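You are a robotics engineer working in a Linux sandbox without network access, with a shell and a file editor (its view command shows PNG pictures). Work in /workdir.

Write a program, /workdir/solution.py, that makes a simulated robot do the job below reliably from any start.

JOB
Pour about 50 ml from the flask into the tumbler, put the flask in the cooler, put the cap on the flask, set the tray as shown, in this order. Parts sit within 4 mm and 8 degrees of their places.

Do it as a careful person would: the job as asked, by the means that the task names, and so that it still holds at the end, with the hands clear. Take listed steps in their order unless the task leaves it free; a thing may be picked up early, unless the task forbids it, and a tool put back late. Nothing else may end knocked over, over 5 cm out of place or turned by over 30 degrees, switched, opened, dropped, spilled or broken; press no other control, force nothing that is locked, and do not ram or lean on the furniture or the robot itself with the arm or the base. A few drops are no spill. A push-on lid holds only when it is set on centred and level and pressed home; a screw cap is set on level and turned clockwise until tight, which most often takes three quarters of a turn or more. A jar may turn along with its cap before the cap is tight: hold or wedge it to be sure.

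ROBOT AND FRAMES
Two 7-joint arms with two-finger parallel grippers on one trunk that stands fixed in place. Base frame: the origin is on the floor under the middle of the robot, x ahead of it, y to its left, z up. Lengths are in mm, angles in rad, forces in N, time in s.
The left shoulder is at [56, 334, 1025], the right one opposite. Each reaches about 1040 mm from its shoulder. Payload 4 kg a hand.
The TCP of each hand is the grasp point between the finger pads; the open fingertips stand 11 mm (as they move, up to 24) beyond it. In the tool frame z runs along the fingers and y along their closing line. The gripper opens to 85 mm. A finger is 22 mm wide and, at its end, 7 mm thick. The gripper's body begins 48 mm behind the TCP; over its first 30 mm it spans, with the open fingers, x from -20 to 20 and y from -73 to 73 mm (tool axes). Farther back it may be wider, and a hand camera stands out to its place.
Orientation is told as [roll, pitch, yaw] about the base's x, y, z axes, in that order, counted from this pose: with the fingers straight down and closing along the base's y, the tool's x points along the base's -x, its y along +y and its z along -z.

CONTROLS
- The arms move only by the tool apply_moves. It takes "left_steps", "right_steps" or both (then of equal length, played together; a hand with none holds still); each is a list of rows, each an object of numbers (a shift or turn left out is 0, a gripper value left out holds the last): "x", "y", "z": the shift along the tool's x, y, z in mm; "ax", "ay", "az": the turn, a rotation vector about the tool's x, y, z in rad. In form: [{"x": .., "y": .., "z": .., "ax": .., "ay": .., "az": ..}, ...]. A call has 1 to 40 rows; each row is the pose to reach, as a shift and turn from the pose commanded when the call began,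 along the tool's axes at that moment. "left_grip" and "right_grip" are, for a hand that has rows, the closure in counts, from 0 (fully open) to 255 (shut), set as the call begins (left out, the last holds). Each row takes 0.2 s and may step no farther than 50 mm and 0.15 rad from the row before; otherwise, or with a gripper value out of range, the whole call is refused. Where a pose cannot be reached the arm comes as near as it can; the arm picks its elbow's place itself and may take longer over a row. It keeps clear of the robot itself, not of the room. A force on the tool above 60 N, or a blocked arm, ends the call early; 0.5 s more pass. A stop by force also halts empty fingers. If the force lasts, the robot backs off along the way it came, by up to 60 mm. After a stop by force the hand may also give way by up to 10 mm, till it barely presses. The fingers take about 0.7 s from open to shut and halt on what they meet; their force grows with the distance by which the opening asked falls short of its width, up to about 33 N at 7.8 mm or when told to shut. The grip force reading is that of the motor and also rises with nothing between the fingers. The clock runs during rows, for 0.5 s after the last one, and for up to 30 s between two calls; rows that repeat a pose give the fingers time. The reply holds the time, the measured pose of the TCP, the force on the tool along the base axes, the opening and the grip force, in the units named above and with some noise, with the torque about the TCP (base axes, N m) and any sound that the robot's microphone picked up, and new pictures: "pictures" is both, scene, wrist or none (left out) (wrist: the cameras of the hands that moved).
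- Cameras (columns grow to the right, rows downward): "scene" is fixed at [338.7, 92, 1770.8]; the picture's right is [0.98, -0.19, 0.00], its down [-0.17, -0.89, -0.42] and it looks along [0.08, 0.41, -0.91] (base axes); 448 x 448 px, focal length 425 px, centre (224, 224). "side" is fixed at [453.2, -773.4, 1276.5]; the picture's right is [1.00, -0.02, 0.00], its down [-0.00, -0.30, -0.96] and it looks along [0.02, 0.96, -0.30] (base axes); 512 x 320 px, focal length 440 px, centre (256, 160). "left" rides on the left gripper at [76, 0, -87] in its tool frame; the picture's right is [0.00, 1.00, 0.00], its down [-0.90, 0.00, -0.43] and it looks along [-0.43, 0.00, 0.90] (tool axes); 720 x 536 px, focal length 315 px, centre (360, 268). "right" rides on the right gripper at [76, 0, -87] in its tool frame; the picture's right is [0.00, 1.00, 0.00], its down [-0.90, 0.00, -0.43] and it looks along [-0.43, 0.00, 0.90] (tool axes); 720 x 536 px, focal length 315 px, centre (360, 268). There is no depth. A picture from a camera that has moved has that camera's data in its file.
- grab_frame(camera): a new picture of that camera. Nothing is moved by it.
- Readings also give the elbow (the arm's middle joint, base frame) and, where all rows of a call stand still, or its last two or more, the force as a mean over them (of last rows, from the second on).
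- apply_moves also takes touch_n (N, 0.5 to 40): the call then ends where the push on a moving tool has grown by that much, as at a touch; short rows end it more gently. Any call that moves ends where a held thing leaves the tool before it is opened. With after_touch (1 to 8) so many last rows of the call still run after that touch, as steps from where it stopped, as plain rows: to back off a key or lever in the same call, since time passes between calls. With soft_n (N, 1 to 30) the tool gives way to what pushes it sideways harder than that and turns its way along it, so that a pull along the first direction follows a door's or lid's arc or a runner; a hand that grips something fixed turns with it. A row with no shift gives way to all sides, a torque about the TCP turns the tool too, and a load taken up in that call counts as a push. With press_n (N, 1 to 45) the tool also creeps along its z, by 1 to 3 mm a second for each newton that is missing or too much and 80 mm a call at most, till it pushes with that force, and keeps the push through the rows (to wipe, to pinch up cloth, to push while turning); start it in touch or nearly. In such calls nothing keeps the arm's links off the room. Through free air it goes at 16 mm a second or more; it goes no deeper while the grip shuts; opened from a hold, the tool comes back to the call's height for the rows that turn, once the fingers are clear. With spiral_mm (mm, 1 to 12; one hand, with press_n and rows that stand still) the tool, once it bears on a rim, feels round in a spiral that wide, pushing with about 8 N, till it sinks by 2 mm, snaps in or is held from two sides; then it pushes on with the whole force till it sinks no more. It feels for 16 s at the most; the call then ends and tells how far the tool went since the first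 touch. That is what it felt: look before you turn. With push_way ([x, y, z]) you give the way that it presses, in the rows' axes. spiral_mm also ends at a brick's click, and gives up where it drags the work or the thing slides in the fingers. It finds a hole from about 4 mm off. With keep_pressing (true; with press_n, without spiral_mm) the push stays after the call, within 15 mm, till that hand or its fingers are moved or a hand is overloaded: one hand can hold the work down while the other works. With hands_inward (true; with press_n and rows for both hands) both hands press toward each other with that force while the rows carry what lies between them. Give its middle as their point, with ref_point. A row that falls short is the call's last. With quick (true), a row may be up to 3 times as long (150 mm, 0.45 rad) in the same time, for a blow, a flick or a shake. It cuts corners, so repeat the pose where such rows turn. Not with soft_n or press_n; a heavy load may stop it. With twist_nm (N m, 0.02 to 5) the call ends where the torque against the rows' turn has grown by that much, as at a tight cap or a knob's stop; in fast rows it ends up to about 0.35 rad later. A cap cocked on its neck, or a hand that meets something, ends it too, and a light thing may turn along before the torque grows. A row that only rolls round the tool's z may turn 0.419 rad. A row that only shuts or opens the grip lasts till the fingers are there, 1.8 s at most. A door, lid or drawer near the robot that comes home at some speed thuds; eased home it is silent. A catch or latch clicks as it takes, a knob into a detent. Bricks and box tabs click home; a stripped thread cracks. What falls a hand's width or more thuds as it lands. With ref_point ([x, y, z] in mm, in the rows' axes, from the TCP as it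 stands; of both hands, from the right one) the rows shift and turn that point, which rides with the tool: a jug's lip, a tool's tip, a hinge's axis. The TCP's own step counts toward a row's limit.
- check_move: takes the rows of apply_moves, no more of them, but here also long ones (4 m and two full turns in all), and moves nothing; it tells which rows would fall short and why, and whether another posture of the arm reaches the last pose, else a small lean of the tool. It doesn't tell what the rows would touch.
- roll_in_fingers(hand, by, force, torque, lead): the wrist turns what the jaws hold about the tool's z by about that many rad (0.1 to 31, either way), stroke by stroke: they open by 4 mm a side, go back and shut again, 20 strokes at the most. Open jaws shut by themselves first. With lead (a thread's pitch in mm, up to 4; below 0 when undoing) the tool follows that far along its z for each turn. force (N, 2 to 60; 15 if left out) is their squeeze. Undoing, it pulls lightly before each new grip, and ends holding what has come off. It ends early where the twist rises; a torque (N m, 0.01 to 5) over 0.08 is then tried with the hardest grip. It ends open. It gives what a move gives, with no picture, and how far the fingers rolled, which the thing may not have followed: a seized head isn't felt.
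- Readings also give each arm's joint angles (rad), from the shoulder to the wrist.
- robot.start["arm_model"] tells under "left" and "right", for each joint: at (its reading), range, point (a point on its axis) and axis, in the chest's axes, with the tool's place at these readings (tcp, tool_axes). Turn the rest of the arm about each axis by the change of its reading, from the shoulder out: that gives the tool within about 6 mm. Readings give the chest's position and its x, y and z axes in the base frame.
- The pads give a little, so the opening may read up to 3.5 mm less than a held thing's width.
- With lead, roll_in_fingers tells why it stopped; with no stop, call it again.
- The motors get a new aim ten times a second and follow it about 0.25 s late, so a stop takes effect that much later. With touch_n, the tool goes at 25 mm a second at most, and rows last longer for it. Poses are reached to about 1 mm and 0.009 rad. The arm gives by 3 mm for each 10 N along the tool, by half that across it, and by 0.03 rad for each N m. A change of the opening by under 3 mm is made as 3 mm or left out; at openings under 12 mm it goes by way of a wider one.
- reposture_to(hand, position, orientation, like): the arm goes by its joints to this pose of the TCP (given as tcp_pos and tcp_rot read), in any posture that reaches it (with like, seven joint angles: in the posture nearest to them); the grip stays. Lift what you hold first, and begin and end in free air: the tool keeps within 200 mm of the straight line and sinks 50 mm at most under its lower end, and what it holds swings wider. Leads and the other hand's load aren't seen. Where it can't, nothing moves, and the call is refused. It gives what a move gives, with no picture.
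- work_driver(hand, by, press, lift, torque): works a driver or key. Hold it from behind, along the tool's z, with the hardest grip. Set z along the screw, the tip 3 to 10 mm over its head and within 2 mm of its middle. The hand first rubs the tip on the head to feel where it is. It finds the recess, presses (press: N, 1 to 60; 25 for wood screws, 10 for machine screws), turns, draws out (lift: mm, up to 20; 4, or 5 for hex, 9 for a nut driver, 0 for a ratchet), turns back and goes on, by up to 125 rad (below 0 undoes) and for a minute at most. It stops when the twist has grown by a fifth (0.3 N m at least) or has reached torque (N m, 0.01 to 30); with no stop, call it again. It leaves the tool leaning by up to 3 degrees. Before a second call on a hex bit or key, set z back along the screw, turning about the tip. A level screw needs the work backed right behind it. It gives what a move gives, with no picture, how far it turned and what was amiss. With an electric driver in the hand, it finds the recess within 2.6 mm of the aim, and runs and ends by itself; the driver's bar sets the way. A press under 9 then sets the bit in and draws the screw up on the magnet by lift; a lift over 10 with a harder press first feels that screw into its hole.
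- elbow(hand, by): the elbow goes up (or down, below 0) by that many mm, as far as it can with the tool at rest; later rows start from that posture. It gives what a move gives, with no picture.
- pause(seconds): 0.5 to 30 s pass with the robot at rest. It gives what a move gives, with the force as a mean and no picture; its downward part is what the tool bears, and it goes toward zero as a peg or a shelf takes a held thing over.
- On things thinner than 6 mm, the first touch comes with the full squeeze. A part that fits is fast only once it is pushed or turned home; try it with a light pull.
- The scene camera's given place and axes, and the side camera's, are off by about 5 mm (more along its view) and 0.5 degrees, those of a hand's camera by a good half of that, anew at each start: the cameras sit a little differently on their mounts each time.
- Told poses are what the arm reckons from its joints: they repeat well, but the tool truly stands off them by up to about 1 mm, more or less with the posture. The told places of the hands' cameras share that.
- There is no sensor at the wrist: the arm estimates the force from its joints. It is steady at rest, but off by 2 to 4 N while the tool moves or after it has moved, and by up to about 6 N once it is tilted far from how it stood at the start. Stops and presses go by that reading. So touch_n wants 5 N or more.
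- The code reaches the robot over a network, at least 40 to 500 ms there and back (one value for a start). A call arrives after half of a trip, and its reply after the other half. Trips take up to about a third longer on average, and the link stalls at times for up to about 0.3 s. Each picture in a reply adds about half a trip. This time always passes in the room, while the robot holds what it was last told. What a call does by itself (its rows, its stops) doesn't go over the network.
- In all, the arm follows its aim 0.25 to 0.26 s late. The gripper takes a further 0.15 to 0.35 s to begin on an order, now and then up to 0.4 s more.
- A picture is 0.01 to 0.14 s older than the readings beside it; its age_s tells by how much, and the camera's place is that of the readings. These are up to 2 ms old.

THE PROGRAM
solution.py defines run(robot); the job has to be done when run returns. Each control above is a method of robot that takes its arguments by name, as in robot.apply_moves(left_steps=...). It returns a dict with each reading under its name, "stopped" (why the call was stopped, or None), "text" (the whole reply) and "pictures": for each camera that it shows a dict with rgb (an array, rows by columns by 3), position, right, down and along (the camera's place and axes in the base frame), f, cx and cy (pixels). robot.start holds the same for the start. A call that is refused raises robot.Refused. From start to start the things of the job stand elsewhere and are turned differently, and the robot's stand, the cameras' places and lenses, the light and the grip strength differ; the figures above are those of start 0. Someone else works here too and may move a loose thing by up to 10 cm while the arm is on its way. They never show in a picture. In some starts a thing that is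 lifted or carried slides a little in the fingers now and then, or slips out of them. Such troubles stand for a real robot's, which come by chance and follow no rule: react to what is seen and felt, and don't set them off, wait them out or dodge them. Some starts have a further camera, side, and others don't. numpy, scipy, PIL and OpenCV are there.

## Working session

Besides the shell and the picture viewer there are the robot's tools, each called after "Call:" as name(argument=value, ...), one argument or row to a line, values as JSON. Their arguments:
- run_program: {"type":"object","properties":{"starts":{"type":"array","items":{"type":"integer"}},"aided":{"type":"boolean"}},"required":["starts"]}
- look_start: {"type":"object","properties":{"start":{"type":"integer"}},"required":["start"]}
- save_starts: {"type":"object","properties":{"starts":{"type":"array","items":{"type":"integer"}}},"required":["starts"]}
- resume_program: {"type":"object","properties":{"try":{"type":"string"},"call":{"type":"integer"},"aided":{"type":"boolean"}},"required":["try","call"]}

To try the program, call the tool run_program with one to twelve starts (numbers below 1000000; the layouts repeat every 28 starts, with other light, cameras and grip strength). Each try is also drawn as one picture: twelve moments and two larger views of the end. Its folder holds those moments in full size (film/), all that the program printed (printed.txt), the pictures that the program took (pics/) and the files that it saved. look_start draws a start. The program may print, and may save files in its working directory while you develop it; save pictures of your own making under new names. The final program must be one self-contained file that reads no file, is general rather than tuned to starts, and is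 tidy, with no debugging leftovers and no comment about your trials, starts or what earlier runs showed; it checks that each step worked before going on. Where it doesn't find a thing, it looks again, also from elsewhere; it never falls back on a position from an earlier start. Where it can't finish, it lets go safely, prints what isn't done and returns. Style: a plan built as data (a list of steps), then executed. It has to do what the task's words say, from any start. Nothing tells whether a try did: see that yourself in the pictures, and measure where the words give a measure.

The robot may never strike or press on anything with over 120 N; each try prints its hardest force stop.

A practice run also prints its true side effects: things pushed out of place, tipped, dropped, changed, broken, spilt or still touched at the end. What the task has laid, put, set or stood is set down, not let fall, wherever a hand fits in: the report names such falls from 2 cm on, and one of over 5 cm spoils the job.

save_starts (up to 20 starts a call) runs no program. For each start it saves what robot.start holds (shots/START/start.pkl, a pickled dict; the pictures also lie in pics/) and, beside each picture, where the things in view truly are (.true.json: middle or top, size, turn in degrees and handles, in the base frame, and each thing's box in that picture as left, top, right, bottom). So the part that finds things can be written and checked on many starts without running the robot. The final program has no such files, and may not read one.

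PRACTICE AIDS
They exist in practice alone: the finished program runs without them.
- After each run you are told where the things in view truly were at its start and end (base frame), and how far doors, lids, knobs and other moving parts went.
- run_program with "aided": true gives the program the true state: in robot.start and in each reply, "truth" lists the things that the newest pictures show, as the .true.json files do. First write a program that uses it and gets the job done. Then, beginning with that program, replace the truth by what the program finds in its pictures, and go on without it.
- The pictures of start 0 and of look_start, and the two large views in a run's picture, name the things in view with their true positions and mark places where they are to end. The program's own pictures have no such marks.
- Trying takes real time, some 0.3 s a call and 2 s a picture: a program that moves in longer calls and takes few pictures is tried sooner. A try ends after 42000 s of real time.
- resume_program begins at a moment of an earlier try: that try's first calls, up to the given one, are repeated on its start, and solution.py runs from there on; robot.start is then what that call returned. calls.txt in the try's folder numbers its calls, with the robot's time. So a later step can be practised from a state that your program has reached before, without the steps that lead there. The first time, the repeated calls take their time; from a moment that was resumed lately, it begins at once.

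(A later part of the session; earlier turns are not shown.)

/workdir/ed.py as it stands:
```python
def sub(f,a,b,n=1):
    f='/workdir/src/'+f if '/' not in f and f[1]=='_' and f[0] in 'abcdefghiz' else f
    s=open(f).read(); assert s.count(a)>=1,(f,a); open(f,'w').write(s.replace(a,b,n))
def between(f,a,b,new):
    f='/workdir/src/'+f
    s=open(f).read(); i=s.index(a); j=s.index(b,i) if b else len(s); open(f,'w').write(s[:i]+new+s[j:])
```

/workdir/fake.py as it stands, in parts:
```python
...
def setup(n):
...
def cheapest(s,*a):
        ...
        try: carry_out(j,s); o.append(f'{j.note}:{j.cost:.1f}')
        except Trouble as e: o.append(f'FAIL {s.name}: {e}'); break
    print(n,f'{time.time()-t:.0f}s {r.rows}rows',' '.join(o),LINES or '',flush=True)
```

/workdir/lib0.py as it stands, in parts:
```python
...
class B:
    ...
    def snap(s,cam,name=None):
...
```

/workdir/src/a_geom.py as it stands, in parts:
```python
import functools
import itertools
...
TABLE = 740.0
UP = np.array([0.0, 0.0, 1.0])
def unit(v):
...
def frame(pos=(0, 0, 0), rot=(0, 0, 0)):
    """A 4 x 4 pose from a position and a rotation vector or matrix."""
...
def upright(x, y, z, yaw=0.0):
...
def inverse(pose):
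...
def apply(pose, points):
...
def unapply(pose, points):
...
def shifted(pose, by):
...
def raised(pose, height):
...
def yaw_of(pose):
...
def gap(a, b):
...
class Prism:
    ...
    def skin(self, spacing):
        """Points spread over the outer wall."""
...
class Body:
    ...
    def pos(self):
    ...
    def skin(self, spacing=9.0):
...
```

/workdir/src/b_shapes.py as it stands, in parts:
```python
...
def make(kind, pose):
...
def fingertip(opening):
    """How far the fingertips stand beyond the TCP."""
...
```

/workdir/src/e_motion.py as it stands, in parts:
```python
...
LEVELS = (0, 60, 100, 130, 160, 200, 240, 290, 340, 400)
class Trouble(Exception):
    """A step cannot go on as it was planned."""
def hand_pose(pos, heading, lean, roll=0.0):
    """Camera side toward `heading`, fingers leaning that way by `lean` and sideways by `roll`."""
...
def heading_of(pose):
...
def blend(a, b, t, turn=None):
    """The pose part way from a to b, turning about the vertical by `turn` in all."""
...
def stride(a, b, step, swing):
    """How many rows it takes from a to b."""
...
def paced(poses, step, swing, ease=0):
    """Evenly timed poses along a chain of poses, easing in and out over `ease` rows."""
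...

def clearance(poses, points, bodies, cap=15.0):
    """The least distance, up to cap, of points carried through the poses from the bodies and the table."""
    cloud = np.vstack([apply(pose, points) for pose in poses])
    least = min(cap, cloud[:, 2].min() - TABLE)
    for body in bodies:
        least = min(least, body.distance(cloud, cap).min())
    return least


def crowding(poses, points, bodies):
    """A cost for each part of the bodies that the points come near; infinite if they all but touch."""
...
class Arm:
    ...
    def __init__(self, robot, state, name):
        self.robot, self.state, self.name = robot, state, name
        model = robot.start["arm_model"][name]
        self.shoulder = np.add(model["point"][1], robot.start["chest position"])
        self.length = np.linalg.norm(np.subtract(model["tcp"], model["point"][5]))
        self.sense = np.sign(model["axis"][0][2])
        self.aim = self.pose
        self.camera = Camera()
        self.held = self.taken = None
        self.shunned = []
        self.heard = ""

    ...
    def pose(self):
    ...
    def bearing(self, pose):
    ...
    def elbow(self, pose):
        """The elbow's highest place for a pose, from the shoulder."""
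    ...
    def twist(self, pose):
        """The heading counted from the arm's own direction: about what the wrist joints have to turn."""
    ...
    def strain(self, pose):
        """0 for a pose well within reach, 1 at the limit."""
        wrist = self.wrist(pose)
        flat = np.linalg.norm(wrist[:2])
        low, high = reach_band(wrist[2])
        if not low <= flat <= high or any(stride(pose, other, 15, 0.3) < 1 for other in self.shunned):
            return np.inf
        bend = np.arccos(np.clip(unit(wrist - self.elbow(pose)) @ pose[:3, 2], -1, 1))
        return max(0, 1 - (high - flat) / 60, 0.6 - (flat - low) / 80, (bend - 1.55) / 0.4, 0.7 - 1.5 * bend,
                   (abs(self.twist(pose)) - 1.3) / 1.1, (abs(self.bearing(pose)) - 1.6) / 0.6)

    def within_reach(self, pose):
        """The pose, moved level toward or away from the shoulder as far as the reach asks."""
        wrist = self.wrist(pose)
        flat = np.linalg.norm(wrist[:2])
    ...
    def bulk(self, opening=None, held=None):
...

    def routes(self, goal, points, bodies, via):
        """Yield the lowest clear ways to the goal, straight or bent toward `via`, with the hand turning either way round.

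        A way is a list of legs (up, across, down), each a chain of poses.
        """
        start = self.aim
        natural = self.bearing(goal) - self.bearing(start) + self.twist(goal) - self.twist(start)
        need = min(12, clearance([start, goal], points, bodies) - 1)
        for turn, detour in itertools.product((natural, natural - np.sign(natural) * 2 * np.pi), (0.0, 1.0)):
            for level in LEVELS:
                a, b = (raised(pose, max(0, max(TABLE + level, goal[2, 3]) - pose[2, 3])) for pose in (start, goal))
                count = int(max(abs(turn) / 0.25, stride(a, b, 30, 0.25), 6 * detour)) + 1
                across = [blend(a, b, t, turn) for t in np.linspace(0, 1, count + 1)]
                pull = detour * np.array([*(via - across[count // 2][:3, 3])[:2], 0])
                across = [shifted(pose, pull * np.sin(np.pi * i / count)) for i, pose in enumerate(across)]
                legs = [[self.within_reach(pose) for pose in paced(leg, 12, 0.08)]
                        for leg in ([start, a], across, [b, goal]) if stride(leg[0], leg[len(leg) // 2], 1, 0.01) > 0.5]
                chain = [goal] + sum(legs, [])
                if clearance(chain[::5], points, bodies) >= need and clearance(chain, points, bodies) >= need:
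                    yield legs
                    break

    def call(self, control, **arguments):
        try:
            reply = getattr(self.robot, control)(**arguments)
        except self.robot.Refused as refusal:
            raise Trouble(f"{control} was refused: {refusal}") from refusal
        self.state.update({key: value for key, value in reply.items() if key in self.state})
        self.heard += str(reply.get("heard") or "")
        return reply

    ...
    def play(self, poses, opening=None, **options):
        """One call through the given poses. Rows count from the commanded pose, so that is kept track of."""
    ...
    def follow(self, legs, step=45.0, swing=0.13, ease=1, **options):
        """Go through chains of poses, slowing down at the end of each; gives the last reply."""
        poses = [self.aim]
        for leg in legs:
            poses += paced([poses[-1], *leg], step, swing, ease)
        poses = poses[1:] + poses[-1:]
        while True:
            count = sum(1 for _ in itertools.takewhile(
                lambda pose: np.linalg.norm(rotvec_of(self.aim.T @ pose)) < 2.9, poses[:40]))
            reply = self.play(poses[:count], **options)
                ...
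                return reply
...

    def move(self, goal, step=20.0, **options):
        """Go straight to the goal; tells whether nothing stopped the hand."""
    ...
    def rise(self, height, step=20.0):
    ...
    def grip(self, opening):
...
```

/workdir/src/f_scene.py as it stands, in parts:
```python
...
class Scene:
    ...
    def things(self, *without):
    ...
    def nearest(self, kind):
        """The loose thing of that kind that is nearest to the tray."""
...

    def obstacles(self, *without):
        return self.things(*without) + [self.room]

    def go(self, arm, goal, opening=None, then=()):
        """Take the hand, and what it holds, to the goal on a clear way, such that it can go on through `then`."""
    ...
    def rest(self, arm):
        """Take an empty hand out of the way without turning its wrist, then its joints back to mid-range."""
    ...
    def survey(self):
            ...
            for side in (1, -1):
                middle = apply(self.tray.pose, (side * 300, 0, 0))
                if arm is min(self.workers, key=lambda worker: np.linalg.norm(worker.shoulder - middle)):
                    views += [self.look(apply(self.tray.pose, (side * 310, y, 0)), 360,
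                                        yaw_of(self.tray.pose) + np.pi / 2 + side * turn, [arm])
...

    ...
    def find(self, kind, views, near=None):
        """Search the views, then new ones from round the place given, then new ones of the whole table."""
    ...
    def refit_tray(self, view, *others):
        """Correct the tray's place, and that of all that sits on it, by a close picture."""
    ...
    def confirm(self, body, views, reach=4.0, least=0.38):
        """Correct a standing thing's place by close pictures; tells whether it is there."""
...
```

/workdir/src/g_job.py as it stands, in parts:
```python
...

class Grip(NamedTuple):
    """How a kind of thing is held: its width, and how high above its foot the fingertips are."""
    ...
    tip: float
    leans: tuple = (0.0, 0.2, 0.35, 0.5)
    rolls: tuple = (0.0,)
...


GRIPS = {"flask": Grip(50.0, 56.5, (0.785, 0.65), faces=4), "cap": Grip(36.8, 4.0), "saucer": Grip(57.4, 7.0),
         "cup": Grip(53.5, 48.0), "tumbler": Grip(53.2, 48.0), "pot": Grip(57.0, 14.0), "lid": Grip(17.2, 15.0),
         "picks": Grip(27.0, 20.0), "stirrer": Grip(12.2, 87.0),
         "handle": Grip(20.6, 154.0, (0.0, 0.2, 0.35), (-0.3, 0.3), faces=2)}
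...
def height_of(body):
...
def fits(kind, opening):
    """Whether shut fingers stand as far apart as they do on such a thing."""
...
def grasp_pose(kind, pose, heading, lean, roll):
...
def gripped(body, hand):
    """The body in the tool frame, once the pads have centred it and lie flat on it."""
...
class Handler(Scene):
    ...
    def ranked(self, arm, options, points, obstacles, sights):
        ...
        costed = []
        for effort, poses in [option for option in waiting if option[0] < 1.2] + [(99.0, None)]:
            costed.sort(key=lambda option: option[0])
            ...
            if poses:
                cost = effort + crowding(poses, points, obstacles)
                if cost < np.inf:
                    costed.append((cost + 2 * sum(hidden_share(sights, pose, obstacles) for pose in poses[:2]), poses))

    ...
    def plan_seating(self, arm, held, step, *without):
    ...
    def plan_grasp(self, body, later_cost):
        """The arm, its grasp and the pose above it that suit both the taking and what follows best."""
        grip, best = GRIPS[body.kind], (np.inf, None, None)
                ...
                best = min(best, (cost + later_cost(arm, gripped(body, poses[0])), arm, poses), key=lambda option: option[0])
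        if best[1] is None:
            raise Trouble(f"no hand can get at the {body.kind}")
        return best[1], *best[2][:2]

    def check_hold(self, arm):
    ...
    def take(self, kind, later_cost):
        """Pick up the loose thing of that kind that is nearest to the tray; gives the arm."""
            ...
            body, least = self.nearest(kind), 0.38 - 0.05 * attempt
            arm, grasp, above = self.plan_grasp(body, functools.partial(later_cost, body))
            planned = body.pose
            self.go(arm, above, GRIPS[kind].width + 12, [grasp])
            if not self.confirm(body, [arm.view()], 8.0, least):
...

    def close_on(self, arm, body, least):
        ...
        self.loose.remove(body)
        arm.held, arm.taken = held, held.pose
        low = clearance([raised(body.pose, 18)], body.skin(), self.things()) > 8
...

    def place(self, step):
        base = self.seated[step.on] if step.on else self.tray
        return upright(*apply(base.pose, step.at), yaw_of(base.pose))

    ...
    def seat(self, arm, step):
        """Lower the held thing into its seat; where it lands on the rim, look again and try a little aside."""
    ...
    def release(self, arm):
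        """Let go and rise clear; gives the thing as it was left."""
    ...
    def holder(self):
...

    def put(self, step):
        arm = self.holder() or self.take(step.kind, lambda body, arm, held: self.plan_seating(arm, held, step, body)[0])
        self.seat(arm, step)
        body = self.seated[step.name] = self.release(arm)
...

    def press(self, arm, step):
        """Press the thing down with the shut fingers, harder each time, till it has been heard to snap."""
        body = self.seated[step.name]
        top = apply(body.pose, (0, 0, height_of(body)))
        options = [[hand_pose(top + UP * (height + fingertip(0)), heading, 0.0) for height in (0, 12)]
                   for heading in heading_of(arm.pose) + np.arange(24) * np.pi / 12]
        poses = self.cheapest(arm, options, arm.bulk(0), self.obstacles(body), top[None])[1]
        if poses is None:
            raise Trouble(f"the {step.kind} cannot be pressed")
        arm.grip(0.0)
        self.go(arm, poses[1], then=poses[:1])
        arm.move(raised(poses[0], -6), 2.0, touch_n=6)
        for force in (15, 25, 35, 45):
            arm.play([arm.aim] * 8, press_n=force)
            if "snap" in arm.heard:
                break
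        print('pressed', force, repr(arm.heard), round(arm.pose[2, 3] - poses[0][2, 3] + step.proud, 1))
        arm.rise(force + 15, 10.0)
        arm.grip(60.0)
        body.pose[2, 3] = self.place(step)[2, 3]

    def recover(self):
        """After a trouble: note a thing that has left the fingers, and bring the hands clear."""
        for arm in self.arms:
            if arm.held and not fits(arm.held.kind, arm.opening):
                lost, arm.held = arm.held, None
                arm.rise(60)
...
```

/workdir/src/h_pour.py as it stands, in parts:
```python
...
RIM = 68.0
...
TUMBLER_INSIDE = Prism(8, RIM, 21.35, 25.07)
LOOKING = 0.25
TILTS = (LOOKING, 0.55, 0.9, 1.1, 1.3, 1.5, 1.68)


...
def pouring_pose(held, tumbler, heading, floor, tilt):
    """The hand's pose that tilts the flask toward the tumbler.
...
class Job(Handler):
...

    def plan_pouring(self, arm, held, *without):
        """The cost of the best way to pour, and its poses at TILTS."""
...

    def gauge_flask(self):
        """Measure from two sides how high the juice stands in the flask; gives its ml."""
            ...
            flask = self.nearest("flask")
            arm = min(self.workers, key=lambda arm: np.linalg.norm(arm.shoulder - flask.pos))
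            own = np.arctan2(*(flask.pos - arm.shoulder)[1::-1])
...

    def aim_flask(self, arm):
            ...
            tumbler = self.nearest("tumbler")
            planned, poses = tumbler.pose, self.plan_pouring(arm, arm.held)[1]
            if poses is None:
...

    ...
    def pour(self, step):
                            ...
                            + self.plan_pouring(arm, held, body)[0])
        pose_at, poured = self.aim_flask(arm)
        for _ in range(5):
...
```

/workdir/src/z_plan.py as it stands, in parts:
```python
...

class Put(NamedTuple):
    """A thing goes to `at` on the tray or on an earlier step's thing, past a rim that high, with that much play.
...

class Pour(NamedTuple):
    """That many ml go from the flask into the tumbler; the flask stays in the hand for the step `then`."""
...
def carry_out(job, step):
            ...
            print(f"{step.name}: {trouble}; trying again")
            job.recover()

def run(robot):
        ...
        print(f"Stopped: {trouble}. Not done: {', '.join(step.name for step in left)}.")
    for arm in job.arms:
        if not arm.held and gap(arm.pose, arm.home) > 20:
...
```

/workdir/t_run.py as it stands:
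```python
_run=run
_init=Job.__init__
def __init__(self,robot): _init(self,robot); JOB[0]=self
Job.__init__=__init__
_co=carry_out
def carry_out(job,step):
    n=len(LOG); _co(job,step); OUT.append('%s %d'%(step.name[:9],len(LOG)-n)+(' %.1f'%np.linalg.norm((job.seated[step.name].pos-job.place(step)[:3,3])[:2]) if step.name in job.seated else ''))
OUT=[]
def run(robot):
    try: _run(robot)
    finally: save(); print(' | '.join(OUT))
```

```bash
cd /workdir; python3 - <<'E'
from ed import *
between('e_motion.py','    def routes(','    def call(','''    def routes(self, goal, points, bodies, via):
        """Yield the lowest clear ways to the goal, straight or bent toward `via`, with the hand turning either way round.

        A way is a list of legs (up, across, down), each a chain of poses. Those with a wide berth come first.
        """
        start = self.aim
        natural = self.bearing(goal) - self.bearing(start) + self.twist(goal) - self.twist(start)
        turns = natural, natural - np.sign(natural) * 2 * np.pi
        ends = [clearance([pose], points, bodies) - 1 for pose in (start, goal)]
        for berth, turn, detour in itertools.product((10, 3), turns, (0.0, 1.0)):
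            for level in LEVELS:
                a, b = (raised(pose, max(0, max(TABLE + level, goal[2, 3]) - pose[2, 3])) for pose in (start, goal))
                count = int(max(abs(turn) / 0.25, stride(a, b, 30, 0.25), 6 * detour)) + 1
                across = [blend(a, b, t, turn) for t in np.linspace(0, 1, count + 1)]
                pull = detour * np.array([*(via - across[count // 2][:3, 3])[:2], 0])
                across = [shifted(pose, pull * np.sin(np.pi * i / count)) for i, pose in enumerate(across)]
                needs = min(berth, ends[0]), 12 if stride(start, goal, 10, 0.1) > 1 else min(ends), min(berth, ends[1])
                legs = [([self.within_reach(pose) for pose in paced(leg, 12, 0.08)], need)
                        for leg, need in zip(([start, a], across, [b, goal]), needs)
                        if stride(leg[0], leg[len(leg) // 2], 1, 0.01) > 0.5]
                if all(clearance(leg[::every], points, bodies) >= need for every in (5, 1) for leg, need in legs):
                    yield [leg for leg, _ in legs]
                    break

''')
sub('e_motion.py','''        """Go through chains of poses, slowing down at the end of each; gives the last reply."""
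        poses = [self.aim]
        for leg in legs:
            poses += paced([poses[-1], *leg], step, swing, ease)
        poses = poses[1:] + poses[-1:]
''','''        """Go through chains of poses, all but halting at the end of each; gives the last reply."""
        poses = [self.aim]
        for leg in legs:
            poses += paced([poses[-1], *leg], step, swing, ease) + leg[-1:]
        poses = poses[1:] or poses
''')
sub('g_job.py','''                cost = effort + crowding(poses, points, obstacles)
''','''                shaft = [raised(poses[0], height) for height in range(50, 180, 25)]
                cost = effort + crowding(poses + shaft, points, obstacles)
''')
sub('g_job.py','''        return upright(*apply(base.pose, step.at), yaw_of(base.pose))''','''        return upright(*base.pos, yaw_of(base.pose)) @ upright(*step.at)''')
between('g_job.py','    def put(self, step):','    def press(','''    def fetch(self, step):
        """The arm that holds the step's thing, after picking it up if need be."""
        return self.holder() or self.take(step.kind, lambda body, arm, held: self.plan_seating(arm, held, step, body)[0])

    def put(self, step):
        if step.name not in self.seated:
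            arm = self.fetch(step)
            self.seat(arm, step)
            self.seated[step.name] = self.release(arm)
            self.seated[step.name].pose[2, 3] = self.place(step)[2, 3] + step.proud
        body = self.seated[step.name]
        arm = min(self.workers, key=lambda arm: gap(arm.pose, body.pose))
        if step.proud:
            self.press(arm, step)
        view = arm.view()
        self.refit_tray(view)
        if not self.confirm(body, [view], least=0.3) or np.linalg.norm((body.pos - self.place(step)[:3, 3])[:2]) > 3.3:
            self.loose.append(self.seated.pop(step.name))
            raise Trouble(f"the {step.kind} does not sit in its place")

    def set_aside(self, kind, pose):
        """Stand a thing of that kind at a pose off the tray."""
        at = inverse(self.tray.pose) @ pose
        step = Put("", kind, "", (*at[:3, 3], yaw_of(at)), 27 if kind in ("stirrer", "handle") else 6, 0.8)
        arm = self.fetch(step)
        self.seat(arm, step)
        self.loose.append(self.release(arm))

    def free_spots(self, body):
        """Poses on the table where the body would stand clear of the other things."""
        spots = [self.table.pose @ upright(x, y, 0) for x in range(-400, 401, 40) for y in range(-170, 131, 30)]
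        return [spot for spot in spots if clearance([raised(spot, 3)], body.skin(), self.things(body), 30, False) >= 30]

''')
sub('e_motion.py','''def clearance(poses, points, bodies, cap=15.0):
    """The least distance, up to cap, of points carried through the poses from the bodies and the table."""
    cloud = np.vstack([apply(pose, points) for pose in poses])
    least = min(cap, cloud[:, 2].min() - TABLE)
''','''def clearance(poses, points, bodies, cap=15.0, table=True):
    """The least distance, up to cap, of points carried through the poses from the bodies and the table."""
    cloud = np.vstack([apply(pose, points) for pose in poses])
    least = min(cap, cloud[:, 2].min() - TABLE) if table else cap
''')
between('g_job.py','    def recover(self):',None,'''    def recover(self, afresh):
        """After a trouble: find a thing that has left the fingers; to start afresh, stand a held one back."""
        arm = self.holder()
        if arm and not fits(arm.held.kind, arm.opening):
            lost, arm.held = arm.held, None
            arm.rise(60)
            self.find(lost.kind, [], np.array([*arm.pose[:2, 3], TABLE]))
        elif arm and afresh:
            self.set_aside(arm.held.kind, arm.source)

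    def withdraw(self):
        """Let go of what is held, back where it was or else on what lies below, and take the hands away."""
        with contextlib.suppress(Trouble):
            self.recover(True)
        for arm in self.arms:
            with contextlib.suppress(Trouble):
                if arm.held:
                    arm.move(raised(arm.aim, TABLE - 2 - apply(arm.aim, arm.held.pos)[2]), 5.0, touch_n=8)
                    self.loose.append(self.release(arm))
                if gap(arm.pose, arm.home) > 20:
                    self.rest(arm)
''')
sub('g_job.py','arm.held, arm.taken = held, held.pose','arm.held, arm.taken, arm.source = held, held.pose, body.pose')
sub('e_motion.py','self.held = self.taken = None','self.held = self.taken = self.source = None')
sub('a_geom.py','import functools','import contextlib\nimport functools')
# Put moves to g_job
s=open('src/z_plan.py').read(); a=s.index('class Put('); b=s.index('class Pour('); put=s[a:b]; open('src/z_plan.py','w').write(s[:a]+s[b:])
sub('g_job.py','class Grip(',put+'class Grip(')
sub('z_plan.py','job.recover()','job.recover(attempt % 2)')
between('z_plan.py','    for arm in job.arms:',None,'    job.withdraw()\n')
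between('h_pour.py','    def plan_pouring(','    def gauge_flask','''    def plan_pouring(self, arm, held, spot, *without):
        """The cost of the best way to pour into the tumbler at that pose, and the hand's poses at TILTS."""
        tumbler = make("tumbler", spot)
        options = [[pouring_pose(held, tumbler, heading, floor, tilt) for tilt in TILTS]
                   for heading in np.arange(24) * np.pi / 12 for floor in (22, 45)]
        return self.cheapest(arm, options, arm.bulk(50, held), self.obstacles(self.nearest("tumbler"), *without) + [tumbler],
                             tumbler.pos[None] + UP * RIM)

    def take_flask(self, step):
        """Pick up the flask; before that, stand the tumbler elsewhere if there is no good way to pour where it is."""
        def later_cost(flask, arm, held, most=np.inf):
            pouring = self.plan_pouring(arm, held, self.nearest("tumbler").pose, flask)[0]
            return self.plan_seating(arm, held, step.then, flask)[0] + min(pouring, most)

        flask, tumbler = self.nearest("flask"), self.nearest("tumbler")
        arm, grasp, _ = self.plan_grasp(flask, functools.partial(later_cost, flask, most=AWKWARD))
        held = gripped(flask, grasp)
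        if self.plan_pouring(arm, held, tumbler.pose, flask)[0] > AWKWARD:
            self.set_aside("tumbler", min([tumbler.pose, *self.free_spots(tumbler)], key=lambda spot: self.plan_pouring(
                arm, held, spot, flask)[0] + gap(spot, tumbler.pose) / 1000))
        self.juice = self.gauge_flask()
        return self.take("flask", later_cost)

''')
sub('h_pour.py','self.plan_pouring(arm, arm.held)[1]','self.plan_pouring(arm, arm.held, tumbler.pose)[1]')
between('h_pour.py','        arm = self.holder()\n        if not arm:','        pose_at, poured','        arm = self.holder() or self.take_flask(step)\n')
sub('h_pour.py','LOOKING = 0.25\n','LOOKING = 0.25\nAWKWARD = 1.8\n')
sub('fake.py',"f'FAIL {s.name}: {e}'","f'FAIL'")
sub('fake.py',"LINES or ''","sorted({l[:12]+l[l.index(':'):-13] for l in LINES}) or ''")
E
(python3 fake.py $(seq 0 13) > tmp/f1.txt 2>&1 & python3 fake.py $(seq 14 27) > tmp/f2.txt 2>&1; wait); cat tmp/f1.txt tmp/f2.txt | cut -c1-330
```

```text
0 22s 1317rows l37:1.0 l37:0.2 l0:0.3 l0:1.1 l0:1.2 l0:0.0 l0:0.0 l0:0.3 l29:0.0 l11:1.2 l0:0.0 l0:0.0 l17:0.0 
1 26s 1277rows r37:1.4 r37:0.5 r0:0.3 r0:1.1 r0:1.1 r29:0.1 r0:0.0 r0:0.3 r0:0.0 r20:0.6 r29:0.1 r29:0.1 r17:0.0 
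2 33s 1302rows l45:1.0 l45:0.5 l0:0.3 l0:1.2 l0:1.3 l0:0.0 l0:0.0 l0:0.3 l11:0.0 l11:1.2 l29:0.2 l20:0.4 l17:0.3 
3 29s 1223rows r45:0.8 r45:0.4 r11:1.0 l11:0.9 l0:1.1 l29:0.0 r0:0.0 r0:0.2 r20:0.0 r11:0.8 l20:0.0 l0:0.9 FAIL ['handle: the : the handle cannot be pressed;']
4 10s 296rows r45:0.9 r45:0.5 FAIL ['cap on the f: the cap cannot be pressed;']
5 30s 1252rows r45:0.8 r45:0.2 r0:0.3 r0:1.1 r0:1.1 l0:0.1 r0:0.0 r0:0.2 r0:0.0 r20:0.6 l0:0.7 l0:0.0 l17:1.0 
6 6s 297rows r45:0.9 r45:0.2 FAIL ['cap on the f: the cap cannot be pressed;']
7 13s 340rows r45:0.8 r45:0.2 FAIL ['cap on the f: the cap cannot be pressed;']
8 46s 1239rows r45:1.3 r45:0.6 r0:0.3 r0:1.1 r11:1.3 r0:0.0 r0:0.0 r0:0.2 r0:0.0 r11:0.8 r20:0.1 r29:0.1 r17:0.0 
9 14s 450rows r37:1.3 r37:0.2 r0:0.3 r0:1.1 r0:1.1 FAIL ['cup on the f: no hand can get at the cup;']
10 45s 1225rows r45:0.8 r45:0.2 r0:0.6 l11:1.0 l0:1.1 l20:0.0 r0:0.1 r0:0.2 r11:0.0 r11:0.8 l20:0.0 l0:0.3 FAIL ['handle: the : the handle cannot be pressed;']
11 26s 1252rows r45:1.4 r45:0.6 r0:0.3 r0:1.1 r0:1.1 r11:0.0 r0:0.0 r11:0.4 r0:0.0 r11:0.8 r29:0.1 r29:0.1 r17:0.0 
12 40s 1344rows r45:1.5 r45:0.3 r11:1.2 l11:1.0 l20:1.1 l20:0.0 r11:0.0 r0:0.2 r0:0.0 r11:0.8 l20:0.0 l0:0.6 FAIL ['handle: the : the handle cannot be pressed;']
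13 29s 1245rows r45:0.8 r45:0.1 r11:0.9 l11:1.0 l20:1.0 l11:0.0 r11:0.0 r0:0.2 r0:0.0 r11:0.8 r29:0.0 l0:0.3 FAIL ['handle: the : the handle cannot be pressed;']
14 27s 1268rows r45:0.7 r45:0.2 r0:0.3 r0:1.1 l0:1.1 r0:0.0 r0:0.0 r20:0.1 r0:0.0 r11:0.8 r29:0.1 r20:0.0 r21:0.0 
15 8s 301rows r45:0.9 r45:0.2 FAIL ['cap on the f: the cap cannot be pressed;']
16 26s 1251rows l37:1.0 l37:0.1 l11:0.3 l0:1.1 l0:1.3 l0:0.0 l0:0.0 l0:0.3 l0:0.0 l11:1.3 l0:0.0 l0:0.0 l17:0.0 
17 29s 1201rows r45:0.9 r45:0.1 r0:0.3 l11:1.0 l0:1.1 l20:0.0 r0:0.0 r11:0.1 r0:0.0 r20:0.5 r29:0.1 l0:0.6 FAIL ['handle: the : the handle cannot be pressed;']
18 32s 1281rows r45:1.0 r45:0.3 r11:1.2 r20:1.0 l0:1.1 l29:0.0 r11:0.0 r11:0.1 r11:0.0 r29:0.5 l20:0.0 l29:0.0 FAIL ['handle: the : the handle cannot be pressed;']
19 29s 1271rows r37:1.0 r37:0.5 r0:0.3 r0:1.1 r11:1.3 r0:0.0 r0:0.0 r11:0.4 r0:0.0 r11:0.8 r29:0.1 r29:0.1 r17:0.0 
20 13s 472rows FAIL ['juice into t: no hand can get at the flask;']
21 44s 1247rows r45:0.8 r45:0.2 r0:0.3 l11:1.0 l0:1.1 l20:0.0 r0:0.0 r0:0.2 r11:0.0 r20:0.6 l20:0.0 r29:0.1 FAIL ['handle: the : the handle cannot be pressed;']
22 36s 1438rows l45:0.8 l45:0.1 r0:0.3 l0:1.1 l11:0.9 l29:0.1 r0:0.0 r0:0.2 r20:0.0 r11:0.8 l0:0.6 l0:0.1 FAIL ['handle: the : the handle cannot be pressed;']
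23 52s 1298rows r45:1.1 r45:0.3 r0:0.3 l11:0.9 l0:1.1 l29:0.1 r0:0.0 r20:0.1 r0:0.0 r11:0.8 r29:0.1 l20:0.0 FAIL ['handle: the : the handle cannot be pressed;']
24 0s 0rows FAIL ['juice into t: no hand can get at the flask;']
25 32s 1231rows r45:0.8 r45:0.2 r0:0.3 l11:1.0 l0:1.1 l20:0.0 r0:0.0 r0:0.2 r0:0.0 r20:0.6 r29:0.1 l0:0.5 FAIL ['handle: the : the handle cannot be pressed;']
26 41s 1268rows r45:0.8 r45:0.1 r11:0.6 l11:1.0 l20:1.0 l11:0.0 r11:0.0 r0:0.2 r0:0.0 r29:0.4 l20:0.0 l0:0.4 FAIL ['handle: the : the handle cannot be pressed;']
27 25s 1242rows r45:0.7 r45:0.2 r11:0.4 l11:1.0 l0:1.1 l20:0.0 r0:0.0 r0:0.2 r0:0.0 r20:0.6 r29:0.1 l0:0.7 FAIL ['handle: the : the handle cannot be pressed;']
```

```bash
cd /workdir; python3 - <<'E'
from ed import *
between('g_job.py','    def press(self, arm, step):','    def recover(','''    def press(self, arm, step):
        """Press the thing down with the tips of the shut fingers, harder each time, till it has been heard to snap."""
        body = self.seated[step.name]
        top = apply(body.pose, (0, 0, height_of(body)))
        for lean in (0.0, 0.15, 0.3, 0.45, 0.6):
            tip = frame((10 if lean else 0, 0, -fingertip(0)))
            options = [[hand_pose(top + UP * height, heading, lean) @ tip for height in (0, 12)]
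                       for heading in heading_of(arm.pose) + np.arange(24) * np.pi / 12]
            cost, poses = self.cheapest(arm, options, arm.bulk(0), self.obstacles(body), top[None])
            if cost < 0.7 + lean:
                break
        if poses is None:
            raise Trouble(f"the {step.kind} cannot be pressed")
        arm.grip(0.0)
        self.go(arm, poses[1], then=poses[:1])
        arm.move(raised(poses[0], -6), 2.0, touch_n=6)
        for force in (15, 25, 35, 45):
            arm.play([arm.aim] * 8, press_n=force, push_way=(-UP @ arm.aim[:3, :3]).tolist())
            if "snap" in arm.heard:
                break
        print('pressed', force, repr(arm.heard), round(arm.pose[2, 3] - poses[0][2, 3] + step.proud, 1))
        arm.rise(force + 15, 10.0)
        arm.grip(60.0)
        body.pose[2, 3] = self.place(step)[2, 3]

''')
sub('g_job.py','leans: tuple = (0.0, 0.2, 0.35, 0.5)','leans: tuple = (0.0, 0.2, 0.35, 0.5, 0.7, 0.9, 1.1)')
E
python3 d2.py 24; python3 d2.py 20;  python3 fake.py 9 4 3
```

```text
0.785 right 0.87 tw 2.58 strain 1.16 crowd 0.56 []
0.785 right 2.44 tw -2.80 strain 1.37 crowd 0.00 []
0.785 right 4.01 tw -1.80 strain inf crowd 0.00 []
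0.785 right 5.59 tw 1.43 strain inf crowd 0.00 []
0.785 left 4.56 tw -1.02 strain 0.39 crowd 0.00 []
0.785 left 6.13 tw 1.02 strain 0.40 crowd 0.00 []
0.785 left 7.70 tw 2.52 strain inf crowd 0.00 []
0.785 left 9.27 tw -2.51 strain inf crowd 0.00 []
9 35s 1225rows r37:1.3 r37:0.2 r0:0.3 r0:1.1 r0:1.1 r52:0.1 r0:0.0 r0:0.2 r0:0.0 r11:0.8 r20:0.1 r20:0.1 r17:0.0 
4 31s 1257rows r45:0.9 r45:0.5 r29:0.3 l11:0.9 l0:1.1 l29:0.1 r11:0.0 r0:0.2 r29:0.0 r20:0.7 l20:0.0 l0:0.9 l21:0.3 
3 30s 1259rows r45:0.8 r45:0.4 r11:0.3 l11:0.9 l0:1.1 l40:0.1 r0:0.0 r0:0.2 r20:0.0 r11:0.8 l20:0.0 l0:0.9 l21:0.3 Traceback (most recent call last):
  File "/workdir/d2.py", line 11, in <module>
    print('  seat',j.plan_seating(arm,held,COOLING,body)[0],'pour',j.plan_pouring(arm,held,body)[0])
                                                                   ~~~~~~~~~~~~~~^^^^^^^^^^^^^^^
  File "<string>", line 1507, in plan_pouring
  File "<string>", line 1497, in pouring_pose
  File "<string>", line 198, in pos
TypeError: 'Body' object is not subscriptable
Traceback (most recent call last):
  File "/workdir/d2.py", line 11, in <module>
    print('  seat',j.plan_seating(arm,held,COOLING,body)[0],'pour',j.plan_pouring(arm,held,body)[0])
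                                                                   ~~~~~~~~~~~~~~^^^^^^^^^^^^^^^
  File "<string>", line 1507, in plan_pouring
  File "<string>", line 1497, in pouring_pose
  File "<string>", line 198, in pos
TypeError: 'Body' object is not subscriptable
```

```bash
cd /workdir; python3 - <<'E'
from ed import *
sub('e_motion.py','''        if not low <= flat <= high or any(stride(pose, other, 15, 0.3) < 1 for other in self.shunned):
            return np.inf
        bend = np.arccos(np.clip(unit(wrist - self.elbow(pose)) @ pose[:3, 2], -1, 1))
        return max(0, 1 - (high - flat) / 60, 0.6 - (flat - low) / 80, (bend - 1.55) / 0.4, 0.7 - 1.5 * bend,
                   (abs(self.twist(pose)) - 1.3) / 1.1, (abs(self.bearing(pose)) - 1.6) / 0.6)
''','''        if not low <= flat <= high or any(stride(pose, other, 15, 0.3) < 1 for other in self.shunned):
            return np.inf
        bend = np.arccos(np.clip(unit(wrist - self.elbow(pose)) @ pose[:3, 2], -1, 1))
        twist, bearing = abs(self.twist(pose)), abs(self.bearing(pose))
        if bend > 2.0 or twist > 2.85 or bearing > 2.3:
            return np.inf
        return max(0, 1 - (high - flat) / 60, 0.6 - (flat - low) / 80, (bend - 1.55) / 0.4, 0.7 - 1.5 * bend,
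                   (twist - 1.3) / 1.1, (bearing - 1.6) / 0.6)
''')
sub('e_motion.py','"""0 for a pose well within reach, 1 at the limit."""','"""0 for a pose well within reach, 1 near a limit, infinite beyond it."""')
sub('g_job.py','if option[0] < 1.2]','if option[0] < np.inf]')
sub('d2.py','j.plan_pouring(arm,held,body)','j.plan_pouring(arm,held,j.nearest("tumbler").pose,body)')
E
python3 d2.py 24 | grep -v "inf crowd"; python3 d2.py 20| grep -v "inf crowd";  python3 fake.py 24 20
```

```text
0.785 right 0.87 tw 2.58 strain 1.16 crowd 0.56 []
0.785 right 2.44 tw -2.80 strain 1.37 crowd 0.00 []
  seat 0.6850533711469395 pour inf
0.65 right 0.87 tw 2.54 strain 1.12 crowd 0.00 []
0.65 right 2.44 tw -2.78 strain 1.34 crowd 0.00 []
  seat 0.6188775838389877 pour inf
0.5 right 0.87 tw 2.48 strain 1.07 crowd 0.00 []
0.5 right 2.44 tw -2.75 strain 1.31 crowd 0.00 []
  seat 0.5224514985990166 pour inf
0.95 right 0.87 tw 2.61 strain 1.19 crowd inf ['neighbours']
0.95 right 2.44 tw -2.82 strain 1.38 crowd 0.00 []
  seat 0.7518731103036338 pour inf
0.785 left 4.56 tw -1.02 strain 0.39 crowd 0.00 []
0.785 left 6.13 tw 1.02 strain 0.40 crowd 0.00 []
  seat 0.08909313562954396 pour inf
0.785 right 4.56 tw -2.16 strain 0.78 crowd 0.00 []
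0.785 right 7.70 tw 1.84 strain 0.49 crowd 0.00 []
  seat 0.2676915149460456 pour inf
0.65 left 4.56 tw -0.98 strain 0.76 crowd 0.00 []
0.65 left 6.13 tw 0.98 strain 0.77 crowd 0.00 []
  seat 0.0852793833186199 pour inf
0.65 right 4.56 tw -2.11 strain 0.73 crowd 0.00 []
0.65 right 6.13 tw -0.32 strain 0.43 crowd 0.00 []
0.65 right 7.70 tw 1.77 strain 0.43 crowd 0.00 []
  seat 0.3763030714042543 pour inf
  seat 0.5831288853917791 pour inf
0.5 right 4.56 tw -2.04 strain 0.68 crowd 0.00 []
0.5 right 6.13 tw -0.28 strain 0.48 crowd 0.00 []
0.5 right 7.70 tw 1.69 strain 0.36 crowd 0.00 []
  seat 0.24839557850075242 pour inf
0.95 left 4.56 tw -1.06 strain 0.03 crowd 0.00 []
0.95 left 6.13 tw 1.06 strain 0.04 crowd 0.00 []
  seat 0.09336196670920245 pour inf
0.95 right 4.56 tw -2.20 strain 0.82 crowd 0.00 []
0.95 right 7.70 tw 1.90 strain 0.55 crowd 0.00 []
  seat 0.047181784696987354 pour 1.4577915134877628
24 30s 1336rows r37:1.1 r37:0.6 r0:0.3 r0:1.1 r0:1.1 r29:0.1 r0:0.0 r0:0.2 r0:0.0 r20:0.7 r29:0.1 r29:0.1 r17:0.0 
20 11s 472rows FAIL ['juice into t: no hand can get at the flask;']
```

```bash
cd /workdir; cat > d8.py <<'E'
from fake import *
r,j=setup(20); flask,t=j.nearest('flask'),j.nearest('tumbler')
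print('tumbler',t.pos,'flask',flask.pos)
S=j.free_spots(t); print(len(S))
for arm in j.workers:
  held=gripped(flask,grasp_pose('flask',flask.pose,0,.785,0))
  print(arm.name,[(unapply(j.table.pose,s[:3,3])[:2].round().tolist(),round(j.plan_pouring(arm,held,s,flask)[0],1)) for s in S])
E
python3 d8.py | sed 's/np.float64//g'
```

```text
tumbler [ 688. -482.  740.] flask [ 533. -316.  740.]
26
left [([-400.0, 40.0], inf), ([-400.0, 70.0], inf), ([-400.0, 100.0], inf), ([-400.0, 130.0], inf), ([-360.0, 40.0], inf), ([280.0, 10.0], inf), ([280.0, 40.0], inf), ([320.0, -170.0], inf), ([320.0, -140.0], inf), ([320.0, -110.0], inf), ([320.0, -80.0], inf), ([320.0, -50.0], inf), ([320.0, -20.0], inf), ([320.0, 10.0], inf), ([320.0, 40.0], inf), ([360.0, -170.0], inf), ([360.0, -50.0], inf), ([360.0, -20.0], inf), ([360.0, 10.0], inf), ([360.0, 40.0], inf), ([400.0, -20.0], inf), ([400.0, 10.0], inf), ([400.0, 40.0], inf), ([400.0, 70.0], inf), ([400.0, 100.0], inf), ([400.0, 130.0], inf)]
right [([-400.0, 40.0], inf), ([-400.0, 70.0], inf), ([-400.0, 100.0], inf), ([-400.0, 130.0], inf), ([-360.0, 40.0], inf), ([280.0, 10.0], (1.4)), ([280.0, 40.0], inf), ([320.0, -170.0], (0.8)), ([320.0, -140.0], (0.8)), ([320.0, -110.0], (0.9)), ([320.0, -80.0], (0.9)), ([320.0, -50.0], (0.9)), ([320.0, -20.0], (1.2)), ([320.0, 10.0], (1.7)), ([320.0, 40.0], inf), ([360.0, -170.0], (0.9)), ([360.0, -50.0], (1.2)), ([360.0, -20.0], (1.2)), ([360.0, 10.0], inf), ([360.0, 40.0], inf), ([400.0, -20.0], inf), ([400.0, 10.0], inf), ([400.0, 40.0], inf), ([400.0, 70.0], inf), ([400.0, 100.0], inf), ([400.0, 130.0], inf)]
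```

```bash
cd /workdir; python3 - <<'E'
from ed import *
between('h_pour.py','    def take_flask(','    def gauge_flask','''    def take_flask(self, step):
        """Pick up the flask; before that, stand the tumbler elsewhere if there is no good way to pour where it is."""
        def later_cost(flask, arm, held, most=np.inf):
            pouring = self.plan_pouring(arm, held, self.nearest("tumbler").pose, flask)[0]
            return self.plan_seating(arm, held, step.then, flask)[0] + pouring if pouring < most else np.inf

        flask, tumbler = self.nearest("flask"), self.nearest("tumbler")
        if not self.plan_grasp(flask, functools.partial(later_cost, flask, most=AWKWARD)):
            arm = self.arm_for(flask.pos)
            held = gripped(flask, grasp_pose("flask", flask.pose, 0.0, GRIPS["flask"].leans[0], 0.0))
            spot = min([tumbler.pose, *self.free_spots(tumbler)],
                       key=lambda spot: self.plan_pouring(arm, held, spot, flask)[0] + gap(spot, tumbler.pose) / 1000)
            if spot is not tumbler.pose:
                self.set_aside("tumbler", spot)
        self.juice = self.gauge_flask()
        return self.take("flask", later_cost)

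''')
sub('h_pour.py','arm = min(self.workers, key=lambda arm: np.linalg.norm(arm.shoulder - flask.pos))','arm = self.arm_for(flask.pos)')
sub('h_pour.py','AWKWARD = 1.8','AWKWARD = 1.6')
sub('f_scene.py','''    def obstacles(self''','''    def arm_for(self, spot):
        return min(self.workers, key=lambda arm: np.linalg.norm(arm.shoulder - spot))

    def obstacles(self''')
sub('f_scene.py','''                middle = apply(self.tray.pose, (side * 300, 0, 0))
                if arm is min(self.workers, key=lambda worker: np.linalg.norm(worker.shoulder - middle)):
''','''                if arm is self.arm_for(apply(self.tray.pose, (side * 300, 0, 0))):
''')
sub('g_job.py','''        if best[1] is None:
            raise Trouble(f"no hand can get at the {body.kind}")
        return best[1], *best[2][:2]
''','''        return best[1] and (best[1], *best[2][:2])
''')
sub('g_job.py','that suit both the taking and what follows best."""','that suit both the taking and what follows best, if any."""')
sub('g_job.py','''            arm, grasp, above = self.plan_grasp(body, functools.partial(later_cost, body))
            planned = body.pose
''','''            plan = self.plan_grasp(body, functools.partial(later_cost, body))
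            if not plan:
                raise Trouble(f"no hand can get at the {kind}")
            (arm, grasp, above), planned = plan, body.pose
''')
sub('g_job.py','(0.785, 0.65)','(0.785, 0.65, 0.92)')
E
(python3 fake.py $(seq 0 13) > tmp/f1.txt 2>&1 & python3 fake.py $(seq 14 27) > tmp/f2.txt 2>&1; wait); cat tmp/f1.txt tmp/f2.txt | cut -c1-230
```

```text
0 23s 1318rows l37:1.0 l37:0.2 l0:0.3 l0:1.1 l0:1.2 l0:0.0 l0:0.0 l0:0.3 l40:0.0 l11:1.2 l0:0.0 l0:0.0 l17:0.0 
1 26s 1277rows r37:1.4 r37:0.5 r0:0.3 r0:1.1 r0:1.1 r29:0.1 r0:0.0 r0:0.3 r0:0.0 r20:0.6 r29:0.1 r29:0.1 r17:0.0 
2 31s 1302rows l45:1.0 l45:0.5 l0:0.3 l0:1.2 l0:1.3 l0:0.0 l0:0.0 l0:0.3 l11:0.0 l11:1.2 l29:0.2 l20:0.4 l17:0.3 
3 31s 1253rows r53:0.7 r53:0.1 r11:0.3 l11:0.9 l0:1.1 l40:0.1 r0:0.0 r0:0.2 r20:0.0 r11:0.8 l20:0.0 l0:0.9 l21:0.3 
4 34s 1257rows r45:0.9 r45:0.5 r29:0.3 l11:0.9 l0:1.1 l29:0.1 r11:0.0 r0:0.2 r29:0.0 r20:0.7 l20:0.0 l0:0.9 l21:0.3 
5 36s 1252rows r45:0.8 r45:0.2 r0:0.3 r0:1.1 r0:1.1 l0:0.1 r0:0.0 r0:0.2 r0:0.0 r20:0.6 l0:0.7 l0:0.0 l17:0.3 
6 40s 1298rows r45:0.9 r45:0.2 r20:0.3 l11:1.1 l20:0.9 l40:0.1 r11:0.0 r11:0.1 r20:0.0 r11:0.8 l20:0.0 l20:0.0 l21:0.3 
7 45s 1237rows r53:1.4 r53:0.1 r20:0.8 l11:1.0 l0:1.1 l20:0.0 r11:0.0 r11:0.1 r0:0.0 r11:0.8 l20:0.0 l20:0.0 l21:0.0 
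8 46s 1239rows r45:1.3 r45:0.6 r0:0.3 r0:1.1 r11:1.3 r0:0.0 r0:0.0 r0:0.2 r0:0.0 r11:0.8 r20:0.1 r29:0.1 r17:0.0 
9 36s 1225rows r37:1.3 r37:0.2 r0:0.3 r0:1.1 r0:1.1 r52:0.1 r0:0.0 r0:0.2 r0:0.0 r11:0.8 r20:0.1 r20:0.1 r17:0.0 
10 47s 1242rows r53:0.6 r53:0.1 r0:0.6 l11:1.0 l0:1.1 l20:0.0 r0:0.1 r0:0.2 r11:0.0 r11:0.8 l20:0.0 l0:0.3 l21:0.5 
11 27s 1252rows r45:1.4 r45:0.6 r0:0.3 r0:1.1 r0:1.1 r11:0.0 r0:0.0 r11:0.4 r0:0.0 r11:0.8 r29:0.1 r29:0.1 r17:0.0 
12 47s 1381rows r53:1.1 r53:0.1 r11:0.6 l11:1.0 l20:1.1 l20:0.0 r11:0.0 r0:0.2 r0:0.0 r11:0.8 l20:0.0 l0:0.6 l21:0.8 
13 34s 1281rows r53:0.6 r53:0.1 r11:0.3 l11:1.0 l20:1.0 l11:0.0 r11:0.0 r0:0.2 r0:0.0 r11:0.8 r40:0.1 l0:0.3 l21:0.5 
14 30s 1268rows r45:0.7 r45:0.2 r0:0.3 r0:1.1 l0:1.1 r0:0.0 r0:0.0 r20:0.1 r0:0.0 r11:0.8 r29:0.1 r20:0.0 r21:0.0 
15 26s 1245rows r45:0.9 r45:0.2 r11:0.3 l20:0.9 l0:1.1 l20:0.0 r11:0.0 r11:0.1 r0:0.0 r20:0.6 l20:0.0 l20:0.0 l26:0.4 
16 25s 1251rows l37:1.0 l37:0.1 l11:0.3 l0:1.1 l0:1.3 l0:0.0 l0:0.0 l0:0.3 l0:0.0 l11:1.3 l0:0.0 l0:0.0 l17:0.0 
17 32s 1240rows r45:0.9 r45:0.1 r0:0.3 l11:1.0 l0:1.1 l20:0.0 r0:0.0 r11:0.1 r0:0.0 r20:0.5 r29:0.1 l0:0.6 l21:0.8 
18 55s 1342rows r53:0.9 r53:0.1 r11:0.6 r20:1.0 l0:1.1 l40:0.1 r11:0.0 r11:0.1 r11:0.0 r29:0.5 r40:0.1 r52:0.1 l26:0.6 ['near stirrer: there is no clear way for the hand;']
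19 29s 1271rows r37:1.0 r37:0.5 r0:0.3 r0:1.1 r11:1.3 r0:0.0 r0:0.0 r11:0.4 r0:0.0 r11:0.8 r29:0.1 r29:0.1 r17:0.0 
20 41s 1333rows r53:0.6 r53:0.0 r11:0.7 l11:1.0 l0:1.1 l20:0.0 r0:0.0 r0:0.2 r20:0.0 r11:0.8 r40:0.1 r29:0.1 l21:0.2 
21 50s 1280rows r53:0.9 r53:0.1 r0:0.3 l11:1.0 l0:1.1 l20:0.0 r0:0.0 r0:0.2 r11:0.0 r20:0.6 l20:0.0 r29:0.1 l21:0.2 
22 33s 1408rows r45:0.9 r45:0.3 r0:0.3 l0:1.1 l11:0.9 l40:0.1 r0:0.0 r0:0.2 r20:0.0 r11:0.8 l0:0.6 l0:0.1 l17:0.3 
23 45s 1338rows r45:1.1 r45:0.3 r0:0.3 l11:0.9 l0:1.1 l40:0.1 r0:0.0 r20:0.1 r0:0.0 r11:0.8 r29:0.1 l20:0.0 l21:0.4 
24 37s 1336rows r37:1.1 r37:0.6 r0:0.3 r0:1.1 r0:1.1 r29:0.1 r0:0.0 r0:0.2 r0:0.0 r20:0.7 r29:0.1 r29:0.1 r17:0.0 
25 38s 1270rows r45:0.8 r45:0.2 r0:0.3 l11:1.0 l0:1.1 l20:0.0 r0:0.0 r0:0.2 r0:0.0 r20:0.6 r29:0.1 l0:0.5 l21:0.7 
26 37s 1316rows r45:0.8 r45:0.1 r11:0.6 l11:1.0 l20:1.0 l11:0.0 r11:0.0 r0:0.2 r0:0.0 r29:0.4 r40:0.1 l0:0.4 l21:0.6 
27 36s 1283rows r45:0.7 r45:0.2 r11:0.4 l11:1.0 l0:1.1 l20:0.0 r0:0.0 r0:0.2 r0:0.0 r20:0.6 r29:0.1 l0:0.7 l21:0.1 
```

```bash
cd /workdir; cat src/*.py t_dbg.py t_run.py > solution.py; python3 -c "import solution"
```

```text
(no output)
```

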